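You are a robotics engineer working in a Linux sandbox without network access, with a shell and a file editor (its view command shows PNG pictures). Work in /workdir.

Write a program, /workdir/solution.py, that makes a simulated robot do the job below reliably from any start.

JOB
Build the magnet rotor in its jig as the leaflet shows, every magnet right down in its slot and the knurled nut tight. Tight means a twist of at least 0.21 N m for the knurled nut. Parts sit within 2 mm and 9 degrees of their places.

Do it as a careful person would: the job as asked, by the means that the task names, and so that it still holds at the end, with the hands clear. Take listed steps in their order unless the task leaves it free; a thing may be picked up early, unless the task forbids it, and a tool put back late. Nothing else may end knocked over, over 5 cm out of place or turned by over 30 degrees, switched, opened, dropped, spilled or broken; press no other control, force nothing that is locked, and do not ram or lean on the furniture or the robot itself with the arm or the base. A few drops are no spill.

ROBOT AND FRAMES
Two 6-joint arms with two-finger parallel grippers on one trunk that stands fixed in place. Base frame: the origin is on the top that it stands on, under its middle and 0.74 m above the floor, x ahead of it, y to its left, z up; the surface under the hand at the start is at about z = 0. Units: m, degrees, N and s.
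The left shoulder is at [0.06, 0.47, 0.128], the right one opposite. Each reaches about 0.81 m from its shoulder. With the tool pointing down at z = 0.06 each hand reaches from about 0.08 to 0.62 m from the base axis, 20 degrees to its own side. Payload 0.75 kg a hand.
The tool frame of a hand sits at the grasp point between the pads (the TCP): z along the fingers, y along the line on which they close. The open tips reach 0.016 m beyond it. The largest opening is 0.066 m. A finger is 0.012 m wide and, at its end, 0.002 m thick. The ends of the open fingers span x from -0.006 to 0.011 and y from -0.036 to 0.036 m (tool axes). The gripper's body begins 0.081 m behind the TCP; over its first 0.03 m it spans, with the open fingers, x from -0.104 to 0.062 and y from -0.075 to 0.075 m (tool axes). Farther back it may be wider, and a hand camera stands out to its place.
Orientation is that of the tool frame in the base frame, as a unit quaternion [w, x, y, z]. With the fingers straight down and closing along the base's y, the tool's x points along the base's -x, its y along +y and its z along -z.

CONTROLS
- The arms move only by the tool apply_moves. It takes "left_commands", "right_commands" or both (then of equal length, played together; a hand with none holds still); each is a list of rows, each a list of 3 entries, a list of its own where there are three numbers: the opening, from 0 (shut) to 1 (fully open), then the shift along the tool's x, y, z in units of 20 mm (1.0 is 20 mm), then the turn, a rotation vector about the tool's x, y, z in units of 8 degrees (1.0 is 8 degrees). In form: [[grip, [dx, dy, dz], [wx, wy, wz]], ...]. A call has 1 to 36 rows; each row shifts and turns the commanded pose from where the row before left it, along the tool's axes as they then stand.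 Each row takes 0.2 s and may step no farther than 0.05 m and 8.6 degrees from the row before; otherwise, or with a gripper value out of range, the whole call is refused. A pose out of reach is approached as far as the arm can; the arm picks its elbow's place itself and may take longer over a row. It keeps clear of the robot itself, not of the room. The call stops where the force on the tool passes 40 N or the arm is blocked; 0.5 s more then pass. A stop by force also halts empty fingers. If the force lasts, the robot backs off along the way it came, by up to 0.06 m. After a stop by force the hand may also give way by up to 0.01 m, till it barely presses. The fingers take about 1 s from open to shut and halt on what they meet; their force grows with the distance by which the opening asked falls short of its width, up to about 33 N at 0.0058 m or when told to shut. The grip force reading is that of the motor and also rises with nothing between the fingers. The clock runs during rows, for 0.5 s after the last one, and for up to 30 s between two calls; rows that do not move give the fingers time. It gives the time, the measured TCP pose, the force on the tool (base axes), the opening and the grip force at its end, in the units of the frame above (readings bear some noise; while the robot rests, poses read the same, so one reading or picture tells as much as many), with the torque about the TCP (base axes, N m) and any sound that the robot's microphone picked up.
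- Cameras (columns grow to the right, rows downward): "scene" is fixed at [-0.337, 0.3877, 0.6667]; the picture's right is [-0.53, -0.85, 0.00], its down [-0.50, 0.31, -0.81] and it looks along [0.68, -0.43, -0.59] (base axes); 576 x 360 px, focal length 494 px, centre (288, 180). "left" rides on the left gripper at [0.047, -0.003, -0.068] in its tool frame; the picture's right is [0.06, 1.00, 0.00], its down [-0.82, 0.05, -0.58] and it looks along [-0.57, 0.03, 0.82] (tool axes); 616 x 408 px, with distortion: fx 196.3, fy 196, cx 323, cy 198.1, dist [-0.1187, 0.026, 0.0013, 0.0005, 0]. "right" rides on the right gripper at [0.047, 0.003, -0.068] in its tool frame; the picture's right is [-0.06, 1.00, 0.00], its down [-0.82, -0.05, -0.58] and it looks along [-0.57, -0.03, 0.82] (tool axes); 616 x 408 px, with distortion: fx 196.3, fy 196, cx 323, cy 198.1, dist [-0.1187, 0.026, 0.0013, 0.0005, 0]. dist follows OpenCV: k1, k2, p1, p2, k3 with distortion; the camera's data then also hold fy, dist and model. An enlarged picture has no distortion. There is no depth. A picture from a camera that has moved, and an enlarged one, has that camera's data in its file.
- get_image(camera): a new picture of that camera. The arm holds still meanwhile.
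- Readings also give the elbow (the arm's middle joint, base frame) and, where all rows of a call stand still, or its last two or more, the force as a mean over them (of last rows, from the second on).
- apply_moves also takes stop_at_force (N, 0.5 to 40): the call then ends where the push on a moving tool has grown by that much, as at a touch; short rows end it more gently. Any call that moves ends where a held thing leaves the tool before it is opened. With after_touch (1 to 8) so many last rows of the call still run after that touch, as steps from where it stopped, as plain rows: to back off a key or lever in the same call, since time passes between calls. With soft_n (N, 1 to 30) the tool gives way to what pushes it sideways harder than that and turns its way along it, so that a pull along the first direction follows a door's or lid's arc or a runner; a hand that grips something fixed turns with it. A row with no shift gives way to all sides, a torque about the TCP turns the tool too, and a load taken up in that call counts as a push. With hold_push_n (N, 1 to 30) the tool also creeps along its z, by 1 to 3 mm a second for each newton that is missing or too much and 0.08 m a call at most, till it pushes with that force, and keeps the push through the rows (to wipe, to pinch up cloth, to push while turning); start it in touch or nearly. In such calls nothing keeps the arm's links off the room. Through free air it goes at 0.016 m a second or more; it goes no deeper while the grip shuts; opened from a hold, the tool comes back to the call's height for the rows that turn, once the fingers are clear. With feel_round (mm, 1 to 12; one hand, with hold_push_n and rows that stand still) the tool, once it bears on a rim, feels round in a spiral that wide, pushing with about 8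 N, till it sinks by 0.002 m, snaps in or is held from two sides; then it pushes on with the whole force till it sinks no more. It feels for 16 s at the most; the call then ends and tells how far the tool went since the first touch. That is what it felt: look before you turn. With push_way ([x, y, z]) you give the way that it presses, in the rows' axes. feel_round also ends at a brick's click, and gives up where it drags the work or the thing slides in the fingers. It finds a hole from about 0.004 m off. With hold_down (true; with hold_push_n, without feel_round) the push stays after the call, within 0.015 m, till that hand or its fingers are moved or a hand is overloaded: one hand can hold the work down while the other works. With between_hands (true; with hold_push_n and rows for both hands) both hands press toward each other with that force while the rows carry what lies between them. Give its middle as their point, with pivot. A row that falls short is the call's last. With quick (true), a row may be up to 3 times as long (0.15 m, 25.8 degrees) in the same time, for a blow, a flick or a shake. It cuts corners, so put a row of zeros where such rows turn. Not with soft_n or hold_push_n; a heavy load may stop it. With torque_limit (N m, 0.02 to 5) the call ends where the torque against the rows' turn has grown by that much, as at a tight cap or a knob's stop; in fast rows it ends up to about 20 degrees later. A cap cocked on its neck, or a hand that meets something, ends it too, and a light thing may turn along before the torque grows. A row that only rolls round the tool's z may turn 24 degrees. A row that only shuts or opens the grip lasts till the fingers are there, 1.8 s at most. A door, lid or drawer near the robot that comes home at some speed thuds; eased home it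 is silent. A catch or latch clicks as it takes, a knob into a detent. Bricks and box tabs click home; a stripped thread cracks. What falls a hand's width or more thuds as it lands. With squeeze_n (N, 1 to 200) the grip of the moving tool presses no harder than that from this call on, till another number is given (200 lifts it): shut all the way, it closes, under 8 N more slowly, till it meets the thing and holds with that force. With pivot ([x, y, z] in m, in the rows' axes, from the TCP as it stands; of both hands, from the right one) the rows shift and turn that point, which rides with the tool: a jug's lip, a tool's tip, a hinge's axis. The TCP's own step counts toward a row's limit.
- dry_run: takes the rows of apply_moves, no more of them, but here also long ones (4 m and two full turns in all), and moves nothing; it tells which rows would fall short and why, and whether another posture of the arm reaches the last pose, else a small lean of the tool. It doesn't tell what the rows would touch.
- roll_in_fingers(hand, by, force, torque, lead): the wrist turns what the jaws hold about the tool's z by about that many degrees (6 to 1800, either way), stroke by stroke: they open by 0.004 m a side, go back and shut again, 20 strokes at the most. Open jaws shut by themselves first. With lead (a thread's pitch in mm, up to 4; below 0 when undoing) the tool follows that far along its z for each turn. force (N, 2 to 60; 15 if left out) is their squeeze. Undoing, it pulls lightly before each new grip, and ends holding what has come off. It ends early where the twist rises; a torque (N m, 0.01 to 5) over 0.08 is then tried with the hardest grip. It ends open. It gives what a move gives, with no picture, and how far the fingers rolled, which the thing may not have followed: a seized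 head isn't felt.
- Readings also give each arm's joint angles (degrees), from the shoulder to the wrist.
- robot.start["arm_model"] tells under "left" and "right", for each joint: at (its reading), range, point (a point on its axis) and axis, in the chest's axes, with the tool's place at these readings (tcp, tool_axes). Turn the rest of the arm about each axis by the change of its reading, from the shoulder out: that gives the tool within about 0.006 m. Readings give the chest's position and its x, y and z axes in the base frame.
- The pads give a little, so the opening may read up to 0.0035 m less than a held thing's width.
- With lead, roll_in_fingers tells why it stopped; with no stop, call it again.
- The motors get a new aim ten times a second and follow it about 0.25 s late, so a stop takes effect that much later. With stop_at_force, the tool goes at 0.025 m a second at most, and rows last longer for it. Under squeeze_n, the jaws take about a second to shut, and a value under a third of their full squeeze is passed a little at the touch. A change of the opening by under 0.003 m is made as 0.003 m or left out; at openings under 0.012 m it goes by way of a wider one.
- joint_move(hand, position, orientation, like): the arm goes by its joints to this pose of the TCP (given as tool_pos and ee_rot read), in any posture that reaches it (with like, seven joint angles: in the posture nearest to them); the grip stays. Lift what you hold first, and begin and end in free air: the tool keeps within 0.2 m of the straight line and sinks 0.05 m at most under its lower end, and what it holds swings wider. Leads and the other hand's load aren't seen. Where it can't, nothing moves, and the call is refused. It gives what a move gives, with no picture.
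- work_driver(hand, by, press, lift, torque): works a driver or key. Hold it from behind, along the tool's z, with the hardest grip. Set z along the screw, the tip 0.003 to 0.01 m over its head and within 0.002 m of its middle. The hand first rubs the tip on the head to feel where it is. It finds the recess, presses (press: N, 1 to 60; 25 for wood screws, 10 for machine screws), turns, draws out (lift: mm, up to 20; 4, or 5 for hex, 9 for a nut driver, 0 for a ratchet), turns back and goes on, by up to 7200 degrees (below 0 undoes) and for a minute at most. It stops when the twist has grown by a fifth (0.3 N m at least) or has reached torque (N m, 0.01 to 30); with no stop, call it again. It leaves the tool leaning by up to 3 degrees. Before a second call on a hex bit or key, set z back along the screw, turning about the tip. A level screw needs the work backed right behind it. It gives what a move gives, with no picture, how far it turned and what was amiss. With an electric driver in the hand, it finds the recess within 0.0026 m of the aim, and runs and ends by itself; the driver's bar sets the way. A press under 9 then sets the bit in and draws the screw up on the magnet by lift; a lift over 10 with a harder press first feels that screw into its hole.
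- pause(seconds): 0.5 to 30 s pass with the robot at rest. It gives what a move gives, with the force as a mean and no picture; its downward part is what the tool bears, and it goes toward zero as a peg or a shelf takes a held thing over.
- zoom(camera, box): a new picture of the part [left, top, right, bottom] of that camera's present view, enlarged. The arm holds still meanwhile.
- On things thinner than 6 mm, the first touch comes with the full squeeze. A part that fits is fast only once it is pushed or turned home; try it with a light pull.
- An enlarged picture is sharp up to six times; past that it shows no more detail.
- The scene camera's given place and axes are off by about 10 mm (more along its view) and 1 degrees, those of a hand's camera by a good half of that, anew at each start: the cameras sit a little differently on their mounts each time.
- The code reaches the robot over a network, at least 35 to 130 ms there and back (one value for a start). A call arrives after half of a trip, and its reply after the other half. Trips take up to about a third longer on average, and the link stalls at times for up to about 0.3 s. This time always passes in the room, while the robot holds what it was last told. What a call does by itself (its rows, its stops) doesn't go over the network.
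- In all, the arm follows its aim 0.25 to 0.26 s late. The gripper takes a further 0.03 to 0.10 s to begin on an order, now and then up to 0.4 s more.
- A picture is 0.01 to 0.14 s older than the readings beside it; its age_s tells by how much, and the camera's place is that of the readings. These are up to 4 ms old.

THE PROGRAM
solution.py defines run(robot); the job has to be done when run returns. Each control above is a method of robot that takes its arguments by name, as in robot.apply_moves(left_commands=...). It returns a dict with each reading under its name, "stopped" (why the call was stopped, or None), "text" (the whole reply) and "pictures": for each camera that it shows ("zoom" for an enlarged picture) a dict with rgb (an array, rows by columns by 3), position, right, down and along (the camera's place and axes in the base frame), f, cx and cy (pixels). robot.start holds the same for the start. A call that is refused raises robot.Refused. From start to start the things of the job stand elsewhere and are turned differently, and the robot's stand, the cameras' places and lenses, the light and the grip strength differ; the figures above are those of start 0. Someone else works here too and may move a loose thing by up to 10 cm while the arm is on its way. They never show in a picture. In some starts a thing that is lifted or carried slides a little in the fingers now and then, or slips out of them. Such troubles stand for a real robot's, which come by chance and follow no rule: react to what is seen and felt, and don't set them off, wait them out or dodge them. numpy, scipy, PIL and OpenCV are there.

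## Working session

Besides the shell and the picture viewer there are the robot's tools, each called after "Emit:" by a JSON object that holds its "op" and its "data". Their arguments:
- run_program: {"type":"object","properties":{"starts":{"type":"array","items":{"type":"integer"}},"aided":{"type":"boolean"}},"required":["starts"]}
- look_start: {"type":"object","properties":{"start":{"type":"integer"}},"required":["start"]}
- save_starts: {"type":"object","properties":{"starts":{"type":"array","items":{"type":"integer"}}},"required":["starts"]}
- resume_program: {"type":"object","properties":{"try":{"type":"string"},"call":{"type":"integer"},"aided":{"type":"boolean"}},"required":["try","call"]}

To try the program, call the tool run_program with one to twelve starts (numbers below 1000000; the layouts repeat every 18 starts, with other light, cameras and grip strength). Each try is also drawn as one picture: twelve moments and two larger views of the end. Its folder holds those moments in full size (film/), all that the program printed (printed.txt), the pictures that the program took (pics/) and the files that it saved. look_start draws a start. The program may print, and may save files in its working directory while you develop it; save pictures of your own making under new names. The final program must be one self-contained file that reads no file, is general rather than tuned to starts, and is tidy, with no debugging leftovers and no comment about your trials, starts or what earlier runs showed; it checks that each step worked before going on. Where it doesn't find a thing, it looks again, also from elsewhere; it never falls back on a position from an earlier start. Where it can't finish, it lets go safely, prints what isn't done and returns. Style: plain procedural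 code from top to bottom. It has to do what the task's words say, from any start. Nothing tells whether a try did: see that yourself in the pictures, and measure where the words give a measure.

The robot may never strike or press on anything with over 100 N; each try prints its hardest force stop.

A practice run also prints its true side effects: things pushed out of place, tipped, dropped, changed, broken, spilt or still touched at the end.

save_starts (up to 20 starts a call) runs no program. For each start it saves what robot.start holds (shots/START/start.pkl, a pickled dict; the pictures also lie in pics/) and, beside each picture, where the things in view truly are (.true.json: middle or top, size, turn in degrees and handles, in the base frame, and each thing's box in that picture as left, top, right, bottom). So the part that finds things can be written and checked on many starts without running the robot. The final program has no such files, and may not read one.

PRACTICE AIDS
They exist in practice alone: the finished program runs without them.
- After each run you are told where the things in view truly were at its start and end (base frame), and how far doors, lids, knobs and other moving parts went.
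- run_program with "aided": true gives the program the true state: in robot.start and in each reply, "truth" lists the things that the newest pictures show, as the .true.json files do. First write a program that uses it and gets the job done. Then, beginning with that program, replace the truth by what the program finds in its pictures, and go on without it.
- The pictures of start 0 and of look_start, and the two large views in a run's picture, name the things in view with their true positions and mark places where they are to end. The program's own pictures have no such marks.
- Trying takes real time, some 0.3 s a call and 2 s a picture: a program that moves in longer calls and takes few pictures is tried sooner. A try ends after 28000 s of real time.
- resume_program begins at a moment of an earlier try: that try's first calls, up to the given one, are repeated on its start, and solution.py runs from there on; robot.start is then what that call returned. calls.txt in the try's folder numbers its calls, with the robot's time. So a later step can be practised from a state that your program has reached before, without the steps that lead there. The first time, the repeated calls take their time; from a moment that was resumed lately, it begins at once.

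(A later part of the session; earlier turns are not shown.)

Emit:
{"op": "run_program", "data": {"starts": [0]}}

```text
start 0: the program ran to its end; ended at 47 s after 57 calls; force stops 0; side effects: none; picture: runs/003_start0/film.png
truly, at the start (base frame, m): rotor shaft middle [0.216, -0.08, 0.042], turned -101.0 degrees; brass end plate middle [0.35, 0.309, 0.018], turned -90.0 degrees; brass end plate middle [0.35, 0.221, 0.018], turned -90.0 degrees; slotted rotor core middle [0.436, 0.269, 0.015], turned -115.0 degrees; wide magnet middle [0.343, -0.109, 0.019], turned -90.0 degrees; wide magnet middle [0.343, -0.153, 0.019], turned -90.0 degrees; wide magnet middle [0.343, -0.197, 0.019], turned -90.0 degrees; wide magnet middle [0.343, -0.241, 0.019], turned -90.0 degrees; narrow magnet middle [0.283, -0.109, 0.019], turned -90.0 degrees; narrow magnet middle [0.283, -0.153, 0.019], turned -90.0 degrees; narrow magnet middle [0.283, -0.197, 0.019], turned -90.0 degrees; narrow magnet middle [0.283, -0.241, 0.019], turned -90.0 degrees; knurled nut middle [0.266, 0.314, 0.008], turned 48.0 degrees; leaflet middle [0.552, -0.047, 0.133], turned -74.0 degrees
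truly, at the end (base frame, m): rotor shaft middle [0.216, -0.08, 0.042], turned -101.0 degrees; brass end plate middle [0.35, 0.309, 0.018], turned -90.0 degrees; brass end plate middle [0.35, 0.221, 0.018], turned -90.0 degrees; slotted rotor core middle [0.436, 0.269, 0.015], turned -115.0 degrees; wide magnet middle [0.343, -0.109, 0.019], turned -90.0 degrees; wide magnet middle [0.343, -0.153, 0.019], turned -90.0 degrees; wide magnet middle [0.343, -0.197, 0.019], turned -90.0 degrees; wide magnet middle [0.343, -0.241, 0.019], turned -90.0 degrees; narrow magnet middle [0.283, -0.109, 0.019], turned -90.0 degrees; narrow magnet middle [0.283, -0.153, 0.019], turned -90.0 degrees; narrow magnet middle [0.283, -0.197, 0.019], turned -90.0 degrees; narrow magnet middle [0.283, -0.241, 0.019], turned -90.0 degrees; knurled nut middle [0.266, 0.314, 0.008], turned 48.0 degrees; leaflet middle [0.552, -0.047, 0.133], turned -74.0 degrees
01, 0.002, 1.0, 0.003] [-3.6, 7.0, -0.5] 0.0661 [58.2, 18.0, 0.0, 86.3, -0.2, 75.9, 58.0] None []
step2 +1 34.1 [0.2924, 0.0971, 0.1215] [0.001, 0.002, 1.0, 0.002] [-2.6, 5.2, -0.3] 0.0661 [58.2, 18.0, 0.0, 86.3, -0.2, 75.9, 58.0] None []
step2 +1 34.9 [0.2924, 0.097, 0.1212] [0.001, 0.002, 1.0, 0.003] [-1.2, 3.2, 1.7] 0.0661 [58.2, 18.0, 0.0, 86.3, -0.2, 75.9, 58.0] None []
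step2 +1 35.7 [0.2914, 0.0957, 0.1211] [0.002, 0.002, 1.0, 0.002] [0.6, 1.9, 2.6] 0.0661 [58.4, 18.0, 0.0, 86.3, -0.2, 75.8, 58.2] None []
step2 +1 36.5 [0.2914, 0.0957, 0.121] [0.002, 0.002, 1.0, 0.002] [-1.7, 2.3, 1.6] 0.0661 [58.4, 18.1, 0.0, 86.3, -0.2, 75.8, 58.2] None []
step2 +1 37.4 [0.2916, 0.0955, 0.1204] [0.002, 0.002, 1.0, 0.001] [-0.3, 1.2, 2.3] 0.0661 [58.4, 18.1, 0.0, 86.3, -0.2, 75.6, 58.2] None []
step2 +1 38.2 [0.2921, 0.095, 0.1189] [0.002, 0.002, 1.0, 0.001] [-0.3, 0.5, 2.4] 0.0661 [58.4, 18.3, 0.0, 86.3, -0.2, 75.4, 58.2] None []
step2 -1 39.0 [0.292, 0.095, 0.1187] [0.002, 0.002, 1.0, 0.001] [-1.5, 2.0, 1.2] 0.0661 [58.4, 18.3, 0.0, 86.3, -0.2, 75.4, 58.2] None []
step2 -1 39.9 [0.292, 0.0951, 0.1186] [0.002, 0.002, 1.0, 0.002] [-0.6, 1.4, 0.3] 0.0661 [58.4, 18.3, 0.0, 86.3, -0.2, 75.4, 58.2] None []
step2 -1 40.7 [0.2918, 0.0953, 0.1185] [0.002, 0.002, 1.0, 0.002] [-2.9, 3.8, -2.2] 0.0661 [58.4, 18.3, 0.0, 86.3, -0.2, 75.5, 58.2] None []
step2 -1 41.5 [0.2914, 0.0955, 0.1187] [0.001, 0.002, 1.0, 0.003] [-2.4, 4.6, -1.8] 0.0661 [58.4, 18.3, 0.0, 86.3, -0.2, 75.6, 58.2] None []
step2 -1 42.4 [0.2911, 0.096, 0.1187] [0.0, 0.002, 1.0, 0.004] [-4.1, 6.1, -2.3] 0.0661 [58.4, 18.3, 0.0, 86.3, -0.2, 75.9, 58.2] None []
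step2 -1 43.2 [0.291, 0.0963, 0.1187] [-0.001, 0.002, 1.0, 0.005] [-2.2, 4.6, -2.3] 0.0661 [58.4, 18.3, 0.0, 86.2, -0.2, 76.0, 58.2] None []
step2 -1 44.0 [0.2909, 0.0963, 0.1189] [-0.001, 0.002, 1.0, 0.005] [-3.4, 6.5, -3.6] 0.0661 [58.4, 18.3, 0.0, 86.2, -0.2, 76.1, 58.2] None []
step2 -1 44.9 [0.2908, 0.0965, 0.119] [-0.001, 0.002, 1.0, 0.006] [-2.6, 3.8, -2.9] 0.0661 [58.4, 18.3, 0.0, 86.1, -0.2, 76.2, 58.2] None []
step2 -1 45.7 [0.2905, 0.0969, 0.1195] [-0.002, 0.002, 1.0, 0.007] [-2.0, 3.8, -2.6] 0.0661 [58.4, 18.3, 0.0, 86.1, -0.2, 76.4, 58.2] None []
step2 -1 46.5 [0.2903, 0.0971, 0.1202] [-0.003, 0.002, 1.0, 0.008] [-3.1, 6.4, -4.2] 0.0661 [58.4, 18.3, 0.0, 86.0, -0.2, 76.6, 58.2] None []
{'stopped': None, 'text': 'every row is in reach', 'every row is in reach': '', 'pictures': {}}
0.11095786094665527
0.5197405815124512
0.4837989807128906 taken
```

```bash
cd /workdir; cat runs/002_start0/printed.txt; ls runs/002_start0/pics | wc -l
```

```text
0cat: runs/002_start0/printed.txt: No such file or directory
ls: cannot access 'runs/002_start0/pics': No such file or directory
```

```bash
cd /workdir; cat runs/003_start0/printed.txt | cut -c1-170; ls runs/003_start0/pics | wc -l
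```

```text
/workdir/runs/003_start0 ['.link', 'solution.py', 'printed.txt', 'pics']
start 0.0 [0.3688, 0.1982, 0.2191] [-0.004, 0.001, 1.0, 0.004] [0.4, -1.1, 0.6] 0.0661 [41.4, 10.6, 0.0, 78.1, 0.0, 92.0, 41.3] None ['scene', 'right', 'left']
zero 0.8 [0.3689, 0.1985, 0.2191] [-0.003, 0.001, 1.0, 0.004] [-3.2, 2.1, -3.6] 0.0661 [41.4, 10.6, 0.0, 78.1, -0.1, 92.0, 41.3] None []
0.5154392719268799
time: 0.8
left_tool_pos: [0.3689, 0.1985, 0.2191]
left_ee_rot: [-0.003, 0.001, 1.0, 0.004]
left_ft_force: [-3.2, 2.1, -3.6]
left_mean force: [-2.18, 2.12, -2.4]
left_moment: [-0.2, -0.15, -0.02]
left_gripper_width: 0.0661
left_grip_force: 0.1
left_joint angles: [41.4, 10.6, 0.0, 78.1, -0.1, 92.0, 41.3]
left_elbow: [0.1451, 0.3949, 0.412]
right_tool_pos: [0.3273, -0.1347, 0.219]
right_ee_rot: [-0.004, 0.0, 1.0, -0.004]
right_ft_force: [-3.0, -2.7, -3.2]
right_mean force: [-2.08, -2.57, -1.76]
right_moment: [0.17, -0.18, 0.06]
right_gripper_width: 0.0661
right_grip_force: 0.0
right_joint angles: [51.4, 14.3, 0.0, 72.9, 0.1, 93.6, 51.4]
right_elbow: [0.142, -0.3669, 0.4038]
left joints allow a turn about the tool's z of: [210.0, -130.0]
chest position: [-0.0, 0.0, 0.1281]
chest axes: [[1.0, 0.0, 0.0], [0.0, 1.0, 0.0], [0.0, 0.0, 1.0]]
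zero 1.6 [0.3689, 0.1984, 0.2192] [-0.003, 0.001, 1.0, 0.004] [-3.3, 3.2, -1.5] 0.0661 [41.4, 10.6, 0.0, 78.0, -0.1, 92.0, 41.3] None []
0.46239638328552246
zero 2.5 [0.3689, 0.1984, 0.2193] [-0.003, 0.001, 1.0, 0.004] [-3.1, 2.7, -1.9] 0.0661 [41.4, 10.6, 0.0, 78.0, -0.1, 92.0, 41.3] None []
0.46905088424682617
big 4.1 [0.2898, 0.0994, 0.1255] [0.001, 0.001, 1.0, 0.003] [1.1, -1.1, 3.3] 0.0661 [58.3, 17.2, 0.0, 86.7, -0.2, 76.3, 58.2] None []
zero 5.0 [0.2892, 0.0987, 0.1243] [0.001, 0.001, 1.0, 0.003] [0.4, 0.1, 2.9] 0.0661 [58.4, 17.3, 0.0, 86.7, -0.2, 76.2, 58.3] None []
pause 6.6 [0.289, 0.0988, 0.1239] [0.001, 0.001, 1.0, 0.003] [0.1, 0.4, 3.3] 0.0661 [58.4, 17.3, 0.0, 86.8, -0.2, 76.2, 58.3] None []
0.8560106754302979
time: 6.6
left_tool_pos: [0.289, 0.0988, 0.1239]
left_ee_rot: [0.001, 0.001, 1.0, 0.003]
left_ft_force: [0.1, 0.4, 3.3]
left_mean force: [-0.07, 0.42, 2.7]
left_moment: [0.17, 0.15, 0.02]
left_gripper_width: 0.0661
left_grip_force: 0.1
left_joint angles: [58.4, 17.3, 0.0, 86.8, -0.2, 76.2, 58.3]
left_elbow: [0.1369, 0.3449, 0.397]
right_tool_pos: [0.3274, -0.1346, 0.2193]
right_ee_rot: [-0.005, 0.0, 1.0, -0.004]
right_ft_force: [-1.0, -2.7, -0.2]
right_mean force: [-1.51, -1.55, -1.53]
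right_moment: [0.08, -0.13, 0.0]
right_gripper_width: 0.0661
right_grip_force: 0.1
right_joint angles: [51.4, 14.3, 0.0, 72.8, 0.1, 93.6, 51.4]
right_elbow: [0.142, -0.3669, 0.4038]
chest position: [-0.0, 0.0, 0.1281]
chest axes: [[1.0, 0.0, 0.0], [0.0, 1.0, 0.0], [0.0, 0.0, 1.0]]
step0 +1 7.4 [0.2891, 0.0988, 0.1237] [0.001, 0.001, 1.0, 0.003] [-0.5, 0.5, 3.0] 0.0661 [58.4, 17.3, 0.0, 86.8, -0.2, 76.2, 58.3] None []
step0 +1 8.2 [0.2878, 0.0981, 0.1237] [0.001, 0.001, 1.0, 0.003] [0.9, -0.2, 2.5] 0.0661 [58.6, 17.4, 0.0, 86.8, -0.2, 76.2, 58.5] None []
step0 +1 9.1 [0.287, 0.0977, 0.1233] [0.0, 0.001, 1.0, 0.003] [0.2, -0.7, 2.5] 0.0661 [58.7, 17.4, 0.0, 86.8, -0.2, 76.2, 58.6] None []
step0 +1 9.9 [0.2857, 0.0972, 0.1232] [0.0, 0.001, 1.0, 0.004] [2.3, -3.1, 2.6] 0.0661 [58.9, 17.4, 0.0, 86.8, -0.2, 76.2, 58.8] None []
step0 +1 10.7 [0.2845, 0.0985, 0.1201] [-0.001, 0.001, 1.0, 0.006] [3.6, -4.4, 2.7] 0.0661 [59.0, 17.4, 0.0, 87.5, -0.2, 75.8, 58.8] None []
step0 +1 11.6 [0.2829, 0.0986, 0.1181] [-0.002, 0.002, 1.0, 0.007] [3.0, -5.3, 3.0] 0.0661 [59.1, 17.4, 0.0, 87.8, -0.2, 75.6, 58.9] None []
step0 -1 12.4 [0.2829, 0.0987, 0.118] [-0.002, 0.002, 1.0, 0.008] [1.0, -2.3, 1.4] 0.0661 [59.1, 17.4, 0.0, 87.9, -0.2, 75.6, 58.9] None []
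step0 -1 13.2 [0.2838, 0.0992, 0.1176] [-0.002, 0.001, 1.0, 0.007] [1.9, -6.1, 2.5] 0.0661 [59.0, 17.4, 0.0, 88.0, -0.2, 75.4, 58.9] None []
step0 -1 14.1 [0.2839, 0.0993, 0.1175] [-0.002, 0.001, 1.0, 0.007] [-0.1, -1.7, -0.2] 0.0661 [59.0, 17.4, 0.0, 88.0, -0.2, 75.4, 58.9] None []
step0 -1 14.9 [0.2844, 0.0996, 0.1175] [-0.002, 0.001, 1.0, 0.007] [-1.9, 1.2, -1.8] 0.0661 [58.9, 17.4, 0.0, 88.0, -0.2, 75.4, 58.8] None []
step0 -1 15.7 [0.2853, 0.1002, 0.1179] [-0.002, 0.001, 1.0, 0.006] [-4.2, 6.2, -3.2] 0.0661 [58.8, 17.4, 0.0, 87.9, -0.2, 75.5, 58.7] None []
step0 -1 16.6 [0.2862, 0.1003, 0.118] [-0.001, 0.001, 1.0, 0.006] [-3.9, 4.8, -3.0] 0.0661 [58.6, 17.4, 0.0, 87.9, -0.2, 75.5, 58.6] None []
step0 -1 17.4 [0.2873, 0.1008, 0.1186] [-0.001, 0.001, 1.0, 0.006] [-4.9, 5.8, -2.2] 0.0661 [58.5, 17.4, 0.0, 87.8, -0.2, 75.5, 58.4] None []
step0 -1 18.2 [0.288, 0.1011, 0.1188] [-0.001, 0.001, 1.0, 0.005] [-3.7, 7.0, -3.6] 0.0661 [58.4, 17.4, 0.0, 87.8, -0.2, 75.5, 58.3] None []
step0 -1 19.1 [0.289, 0.1, 0.1206] [0.0, 0.001, 1.0, 0.003] [-5.3, 7.2, -3.8] 0.0661 [58.3, 17.4, 0.0, 87.3, -0.2, 75.7, 58.3] None []
step0 -1 19.9 [0.2902, 0.0992, 0.1223] [0.001, 0.001, 1.0, 0.002] [-4.7, 7.1, -2.5] 0.0661 [58.3, 17.4, 0.0, 87.0, -0.2, 75.8, 58.2] None []
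step1 +1 20.7 [0.2905, 0.0992, 0.1224] [0.001, 0.001, 1.0, 0.002] [-5.3, 6.4, -2.7] 0.0661 [58.2, 17.4, 0.0, 87.0, -0.2, 75.8, 58.2] None []
step1 +1 21.6 [0.2914, 0.0996, 0.1223] [0.001, 0.001, 1.0, 0.002] [-0.6, 2.4, -0.4] 0.0661 [58.1, 17.4, 0.0, 87.0, -0.2, 75.8, 58.1] None []
step1 +1 22.4 [0.2919, 0.1, 0.1223] [0.001, 0.001, 1.0, 0.002] [0.6, -0.7, 2.2] 0.0661 [58.1, 17.4, 0.0, 87.0, -0.2, 75.8, 58.0] None []
step1 +1 23.2 [0.2917, 0.1001, 0.1222] [0.001, 0.001, 1.0, 0.002] [0.8, -2.0, 2.5] 0.0661 [58.0, 17.4, 0.0, 87.0, -0.2, 75.8, 58.0] None []
step1 +1 24.1 [0.2916, 0.102, 0.1202] [-0.001, 0.001, 1.0, 0.004] [3.1, -4.1, 2.9] 0.0661 [57.9, 17.4, 0.0, 87.4, -0.2, 75.7, 57.8] None []
step1 +1 24.9 [0.2916, 0.1025, 0.1197] [-0.001, 0.001, 1.0, 0.005] [3.0, -4.8, 3.1] 0.0661 [57.9, 17.4, 0.0, 87.5, -0.2, 75.7, 57.8] None []
step1 -1 25.7 [0.2916, 0.103, 0.1188] [-0.001, 0.001, 1.0, 0.006] [0.0, -1.5, 1.3] 0.0661 [57.8, 17.4, 0.0, 87.6, -0.2, 75.6, 57.8] None []
step1 -1 26.6 [0.2916, 0.1031, 0.1188] [-0.001, 0.001, 1.0, 0.006] [0.2, -2.1, 1.0] 0.0661 [57.8, 17.4, 0.0, 87.6, -0.2, 75.6, 57.8] None []
step1 -1 27.4 [0.2917, 0.1031, 0.1188] [-0.001, 0.001, 1.0, 0.006] [-0.1, -0.5, -0.2] 0.0661 [57.8, 17.4, 0.0, 87.6, -0.2, 75.6, 57.7] None []
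step1 -1 28.2 [0.2918, 0.1029, 0.1189] [-0.001, 0.001, 1.0, 0.005] [-3.0, 6.6, -3.4] 0.0661 [57.8, 17.4, 0.0, 87.6, -0.2, 75.6, 57.7] None []
step1 -1 29.1 [0.2927, 0.1013, 0.1215] [0.0, 0.001, 1.0, 0.003] [-4.5, 6.5, -1.9] 0.0661 [57.8, 17.4, 0.0, 87.1, -0.2, 75.8, 57.7] None []
step1 -1 29.9 [0.2927, 0.1003, 0.122] [0.001, 0.002, 1.0, 0.003] [-3.4, 8.2, -3.2] 0.0661 [57.9, 17.5, 0.0, 86.9, -0.2, 75.8, 57.7] None []
step1 -1 30.7 [0.2928, 0.1001, 0.1222] [0.001, 0.002, 1.0, 0.002] [-4.8, 8.3, -2.6] 0.0661 [57.9, 17.5, 0.0, 86.9, -0.2, 75.8, 57.7] None []
step1 -1 31.6 [0.2922, 0.0996, 0.1221] [0.001, 0.002, 1.0, 0.002] [-4.0, 7.8, -1.5] 0.0661 [58.0, 17.5, 0.0, 86.8, -0.2, 75.8, 57.9] None []
step1 -1 32.4 [0.293, 0.0978, 0.1215] [0.001, 0.002, 1.0, 0.002] [-4.9, 9.0, -2.4] 0.0661 [58.1, 17.9, 0.0, 86.4, -0.2, 75.9, 57.9] None []
step1 -1 33.2 [0.2924, 0.0972, 0.1214] [0.001, 0.002, 1.0, 0.003] [-3.6, 7.0, -0.5] 0.0661 [58.2, 18.0, 0.0, 86.3, -0.2, 75.9, 58.0] None []
step2 +1 34.1 [0.2924, 0.0971, 0.1215] [0.001, 0.002, 1.0, 0.002] [-2.6, 5.2, -0.3] 0.0661 [58.2, 18.0, 0.0, 86.3, -0.2, 75.9, 58.0] None []
step2 +1 34.9 [0.2924, 0.097, 0.1212] [0.001, 0.002, 1.0, 0.003] [-1.2, 3.2, 1.7] 0.0661 [58.2, 18.0, 0.0, 86.3, -0.2, 75.9, 58.0] None []
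step2 +1 35.7 [0.2914, 0.0957, 0.1211] [0.002, 0.002, 1.0, 0.002] [0.6, 1.9, 2.6] 0.0661 [58.4, 18.0, 0.0, 86.3, -0.2, 75.8, 58.2] None []
step2 +1 36.5 [0.2914, 0.0957, 0.121] [0.002, 0.002, 1.0, 0.002] [-1.7, 2.3, 1.6] 0.0661 [58.4, 18.1, 0.0, 86.3, -0.2, 75.8, 58.2] None []
step2 +1 37.4 [0.2916, 0.0955, 0.1204] [0.002, 0.002, 1.0, 0.001] [-0.3, 1.2, 2.3] 0.0661 [58.4, 18.1, 0.0, 86.3, -0.2, 75.6, 58.2] None []
step2 +1 38.2 [0.2921, 0.095, 0.1189] [0.002, 0.002, 1.0, 0.001] [-0.3, 0.5, 2.4] 0.0661 [58.4, 18.3, 0.0, 86.3, -0.2, 75.4, 58.2] None []
step2 -1 39.0 [0.292, 0.095, 0.1187] [0.002, 0.002, 1.0, 0.001] [-1.5, 2.0, 1.2] 0.0661 [58.4, 18.3, 0.0, 86.3, -0.2, 75.4, 58.2] None []
step2 -1 39.9 [0.292, 0.0951, 0.1186] [0.002, 0.002, 1.0, 0.002] [-0.6, 1.4, 0.3] 0.0661 [58.4, 18.3, 0.0, 86.3, -0.2, 75.4, 58.2] None []
step2 -1 40.7 [0.2918, 0.0953, 0.1185] [0.002, 0.002, 1.0, 0.002] [-2.9, 3.8, -2.2] 0.0661 [58.4, 18.3, 0.0, 86.3, -0.2, 75.5, 58.2] None []
step2 -1 41.5 [0.2914, 0.0955, 0.1187] [0.001, 0.002, 1.0, 0.003] [-2.4, 4.6, -1.8] 0.0661 [58.4, 18.3, 0.0, 86.3, -0.2, 75.6, 58.2] None []
step2 -1 42.4 [0.2911, 0.096, 0.1187] [0.0, 0.002, 1.0, 0.004] [-4.1, 6.1, -2.3] 0.0661 [58.4, 18.3, 0.0, 86.3, -0.2, 75.9, 58.2] None []
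step2 -1 43.2 [0.291, 0.0963, 0.1187] [-0.001, 0.002, 1.0, 0.005] [-2.2, 4.6, -2.3] 0.0661 [58.4, 18.3, 0.0, 86.2, -0.2, 76.0, 58.2] None []
step2 -1 44.0 [0.2909, 0.0963, 0.1189] [-0.001, 0.002, 1.0, 0.005] [-3.4, 6.5, -3.6] 0.0661 [58.4, 18.3, 0.0, 86.2, -0.2, 76.1, 58.2] None []
step2 -1 44.9 [0.2908, 0.0965, 0.119] [-0.001, 0.002, 1.0, 0.006] [-2.6, 3.8, -2.9] 0.0661 [58.4, 18.3, 0.0, 86.1, -0.2, 76.2, 58.2] None []
step2 -1 45.7 [0.2905, 0.0969, 0.1195] [-0.002, 0.002, 1.0, 0.007] [-2.0, 3.8, -2.6] 0.0661 [58.4, 18.3, 0.0, 86.1, -0.2, 76.4, 58.2] None []
step2 -1 46.5 [0.2903, 0.0971, 0.1202] [-0.003, 0.002, 1.0, 0.008] [-3.1, 6.4, -4.2] 0.0661 [58.4, 18.3, 0.0, 86.0, -0.2, 76.6, 58.2] None []
{'stopped': None, 'text': 'every row is in reach', 'every row is in reach': '', 'pictures': {}}
0.11095786094665527
0.5197405815124512
0.4837989807128906 taken
10
```

```bash
mkdir -p /workdir/dev; cd /workdir; cat > dev/base0.py <<'EOF'
import numpy as np, cv2, pickle, time
from scipy.spatial.transform import Rotation
S = {}
def pose(R=None, p=(0,0,0)):
    T=np.eye(4)
    if R is not None: T[:3,:3]=R
    T[:3,3]=p
    return T
def rot(v): return Rotation.from_rotvec(np.asarray(v,float)).as_matrix()
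def rotvec(R): return Rotation.from_matrix(R).as_rotvec()
def Rx(a): return rot([np.radians(a),0,0])
def Ry(a): return rot([0,np.radians(a),0])
def Rz(a): return rot([0,0,np.radians(a)])
DOWN=np.diag([-1.,1,-1])
inv=np.linalg.inv
def read_pose(r,h):
    q=r[h+'_ee_rot']; return pose(Rotation.from_quat([q[1],q[2],q[3],q[0]]).as_matrix(), r[h+'_tool_pos'])
def cam_pose(p):
    R=np.array([p['right'],p['down'],p['along']]).T
    u,_,v=np.linalg.svd(R); return pose(u@v,p['position'])
def note(r):
    S['last']=r
    for h in ('left','right'):
        S[h]['pose']=read_pose(r,h)
    return r
def init(robot):
    S['robot']=robot; s=robot.start; S['log']=[]
    for h in ('left','right'):
        T=read_pose(s,h); p=s['pictures'][h]
        S[h]=dict(cmd=T.copy(),pose=T,grip=1.0,mount=inv(T)@cam_pose(p),lens={k:v for k,v in p.items() if k!='rgb'})
    S['last']=s
def rows_to(A,B,grip,step=0.03,turn=8.0,nmin=1):
    d=B[:3,3]-A[:3,3]; w=rotvec(A[:3,:3].T@B[:3,:3])
    n=int(max(nmin,np.ceil(np.linalg.norm(d)/step),np.ceil(np.degrees(np.linalg.norm(w))/turn)))
    rows=[]
    for i in range(n):
        R=A[:3,:3]@rot(w*i/n)
        rows.append([float(grip),(R.T@d/n/0.02).tolist(),(np.degrees(w)/n/8).tolist()])
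    return rows
def move(h,Ts,grip=None,step=0.03,turn=8.0,still=0,nmin=1,**kw):
    a=S[h]
    if grip is not None: a['grip']=grip
    if not isinstance(Ts,list): Ts=[Ts]
    rows=[];A=a['cmd']
    for B in Ts:
        rows+=rows_to(A,B,a['grip'],step,turn,nmin);A=B
    rows+=[[float(a['grip']),[0,0,0],[0,0,0]]]*still
    for i in range(0,len(rows),36):
        r=note(S['robot'].apply_moves(**{h+'_commands':rows[i:i+36]},**kw))
        if r['stopped']:
            print('STOPPED',r['stopped']); a['cmd']=a['pose'].copy(); return r
    a['cmd']=A.copy()
    return r
def jmove(h,T):
    q=Rotation.from_matrix(T[:3,:3]).as_quat()
    r=note(S['robot'].joint_move(hand=h,position=T[:3,3].tolist(),orientation=[q[3],q[0],q[1],q[2]]))
    S[h]['cmd']=T.copy(); return r
def zoom_at(h,P,rad,tag=''):
    a=S[h];C=inv(a['pose']@a['mount']);L=a['lens']
    c=C[:3,:3]@np.array(P)+C[:3,3]
    k=np.random.RandomState(0).randn(200,3);k/=np.linalg.norm(k,axis=1)[:,None]
    K=np.array([[L['f'],0,L['cx']],[0,L['fy'],L['cy']],[0,0,1]])
    uv=cv2.projectPoints(c+k*rad,np.zeros(3),np.zeros(3),K,np.array(L['dist'],float))[0][:,0]
    lo=np.clip(uv.min(0),0,[600,390]);hi=np.clip(uv.max(0),lo+10,[616,408])
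    r=S['robot'].zoom(camera=h,box=[int(lo[0]),int(lo[1]),int(hi[0]),int(hi[1])])
    p=r['pictures']['zoom']
    S['log'].append(dict(tag=tag,h=h,pic=p,pose=a['pose'].copy(),cmd=a['cmd'].copy(),read={k:v for k,v in S['last'].items() if k not in('pictures','text')},box=(lo,hi),truth=r.get('truth')))
    return p
def dump(name='log.pkl'):
    pickle.dump(dict(log=S['log'],left=S['left'],right=S['right'],arm_model=S['robot'].start.get('arm_model')),open(name,'wb'))
EOF
cat > dev/exp1.py <<'EOF'
def look_from(h,P,dist,elev,az,rad,tag):
    # tool yawed by az, pitched so that the camera's axis points at P from the given elevation
    R=Rz(az)@Ry(elev-55)@DOWN
    C=R@S[h]['mount'][:3,:3]
    dirc=C@np.array([0,-0.25,1.0]);dirc/=np.linalg.norm(dirc)
    cam=np.array(P)-dirc*dist
    T=pose(R,cam-R@S[h]['mount'][:3,3])
    print(tag,T[:3,3].round(3))
    move(h,T,still=2)
    zoom_at(h,P,rad,tag)
def run(robot):
    init(robot)
    jmove('right',pose(DOWN,[0.25,-0.3,0.22]))
    jmove('left',pose(DOWN,[0.35,0.25,0.2]))
    for el,az in [(75,0),(55,0),(40,-20),(55,-60)]:
        look_from('left',[0.436,0.269,0.02],0.18,el,az,0.042,'core')
    for el,az in [(75,0),(55,0),(30,-30)]:
        look_from('left',[0.35,0.221,0.018],0.17,el,az,0.042,'plate')
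    look_from('left',[0.35,0.265,0.018],0.2,60,0,0.1,'stand')
    look_from('left',[0.26,0.24,0.018],0.2,70,0,0.1,'block')
    for el,az in [(75,0),(55,-30),(35,-60)]:
        look_from('left',[0.266,0.314,0.008],0.16,el,az,0.028,'nut')
    for el,az in [(75,0),(55,0),(35,-40)]:
        look_from('left',[0.30,0.05,0.02],0.17,el,az,0.035,'boss')
        zoom_at('left',[0.30,0.05,0.01],0.075,'jig')
    jmove('left',pose(DOWN,[0.25,0.3,0.22]))
    for el,az in [(70,0),(45,0),(35,45),(20,90),(20,60),(35,120)]:
        look_from('right',[0.216,-0.08,0.045],0.2,el,az,0.05,'shaft')
        zoom_at('right',[0.216,-0.08,0.07],0.025,'shafttop')
        zoom_at('right',[0.216,-0.08,0.015],0.025,'shaftfoot')
    move('right',pose(DOWN,[0.25,-0.2,0.2]))
    for el,az in [(75,0),(55,0),(40,50)]:
        look_from('right',[0.343,-0.197,0.025],0.14,el,az,0.025,'wide')
        look_from('right',[0.283,-0.197,0.025],0.14,el,az,0.025,'narrow')
    look_from('right',[0.31,-0.175,0.018],0.22,65,0,0.12,'tray')
    dump()
EOF
cat dev/base0.py dev/exp1.py > solution.py
```

```text
(no output)
```

Emit:
{"op": "run_program", "data": {"starts": [0]}}

```text
start 0: the program ran to its end; ended at 72 s after 75 calls; force stops 0; side effects: none; picture: runs/004_start0/film.png
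truly, at the start (base frame, m): rotor shaft middle [0.216, -0.08, 0.042], turned -101.0 degrees; brass end plate middle [0.35, 0.309, 0.018], turned -90.0 degrees; brass end plate middle [0.35, 0.221, 0.018], turned -90.0 degrees; slotted rotor core middle [0.436, 0.269, 0.015], turned -115.0 degrees; wide magnet middle [0.343, -0.109, 0.019], turned -90.0 degrees; wide magnet middle [0.343, -0.153, 0.019], turned -90.0 degrees; wide magnet middle [0.343, -0.197, 0.019], turned -90.0 degrees; wide magnet middle [0.343, -0.241, 0.019], turned -90.0 degrees; narrow magnet middle [0.283, -0.109, 0.019], turned -90.0 degrees; narrow magnet middle [0.283, -0.153, 0.019], turned -90.0 degrees; narrow magnet middle [0.283, -0.197, 0.019], turned -90.0 degrees; narrow magnet middle [0.283, -0.241, 0.019], turned -90.0 degrees; knurled nut middle [0.266, 0.314, 0.008], turned 48.0 degrees; leaflet middle [0.552, -0.047, 0.133], turned -74.0 degrees
truly, at the end (base frame, m): rotor shaft middle [0.216, -0.08, 0.042], turned -101.0 degrees; brass end plate middle [0.35, 0.309, 0.018], turned -90.0 degrees; brass end plate middle [0.35, 0.221, 0.018], turned -90.0 degrees; slotted rotor core middle [0.436, 0.269, 0.015], turned -115.0 degrees; wide magnet middle [0.343, -0.109, 0.019], turned -90.0 degrees; wide magnet middle [0.343, -0.153, 0.019], turned -90.0 degrees; wide magnet middle [0.343, -0.197, 0.019], turned -90.0 degrees; wide magnet middle [0.343, -0.241, 0.019], turned -90.0 degrees; narrow magnet middle [0.283, -0.109, 0.019], turned -90.0 degrees; narrow magnet middle [0.283, -0.153, 0.019], turned -90.0 degrees; narrow magnet middle [0.283, -0.197, 0.019], turned -90.0 degrees; narrow magnet middle [0.283, -0.241, 0.019], turned -90.0 degrees; knurled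 nut middle [0.266, 0.314, 0.008], turned 48.0 degrees; leaflet middle [0.552, -0.047, 0.133], turned -74.0 degrees
core [0.454 0.268 0.119]
core [0.419 0.268 0.119]
core [0.396 0.283 0.111]
core [0.427 0.284 0.119]
plate [0.368 0.221 0.107]
plate [0.336 0.221 0.108]
plate [0.306 0.246 0.094]
stand [0.336 0.264 0.138]
block [0.267 0.239 0.138]
nut [0.284 0.314 0.087]
nut [0.257 0.319 0.089]
nut [0.247 0.346 0.08 ]
boss [0.318 0.05  0.109]
boss [0.286 0.05  0.11 ]
boss [0.266 0.078 0.1  ]
shaft [ 0.222 -0.08   0.166]
shaft [ 0.171 -0.08   0.157]
shaft [ 0.171 -0.126  0.147]
shaft [ 0.216 -0.169  0.127]
shaft [ 0.172 -0.157  0.127]
shaft [ 0.248 -0.135  0.147]
wide [ 0.361 -0.199  0.085]
narrow [ 0.301 -0.199  0.085]
wide [ 0.339 -0.199  0.087]
narrow [ 0.279 -0.199  0.087]
wide [ 0.331 -0.213  0.084]
narrow [ 0.271 -0.213  0.084]
tray [ 0.302 -0.175  0.158]
```

```bash
cd /workdir; cat > dev/ml.py <<'EOF'
import sys,pickle,numpy as np
from PIL import Image, ImageDraw
def montage(ims,labels,out,cols=3,scale=1.0):
    ims=[Image.fromarray(np.asarray(i).astype(np.uint8)) for i in ims]
    if scale!=1: ims=[i.resize((int(i.width*scale),int(i.height*scale)),Image.LANCZOS) for i in ims]
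    w=max(i.width for i in ims);h=max(i.height for i in ims)
    cols=min(cols,len(ims));rows=(len(ims)+cols-1)//cols
    M=Image.new('RGB',(w*cols,h*rows))
    for k,i in enumerate(ims):
        M.paste(i,((k%cols)*w,(k//cols)*h))
        ImageDraw.Draw(M).text(((k%cols)*w+3,(k//cols)*h+3),labels[k],fill=(255,255,0))
    M.save(out)
if __name__=='__main__':
    L=pickle.load(open(sys.argv[1]+'/log.pkl','rb'))['log']
    sel=sys.argv[2].split(',')
    idx=[i for i,e in enumerate(L) if e['tag'] in sel or str(i) in sel]
    montage([L[i]['pic']['rgb'] for i in idx],['%d %s f=%d'%(i,L[i]['tag'],L[i]['pic']['f']) for i in idx],sys.argv[3],int(sys.argv[4]) if len(sys.argv)>4 else 3,float(sys.argv[5]) if len(sys.argv)>5 else 1)
EOF
python3 dev/ml.py runs/004_start0 core,plate,stand,block m1.png;python3 dev/ml.py runs/004_start0 nut,boss,jig m2.png; python3 dev/ml.py runs/004_start0 shafttop,shaftfoot m3.png 4 0.75; python3 dev/ml.py runs/004_start0 wide,narrow m4.png
```

```text
(no output)
```

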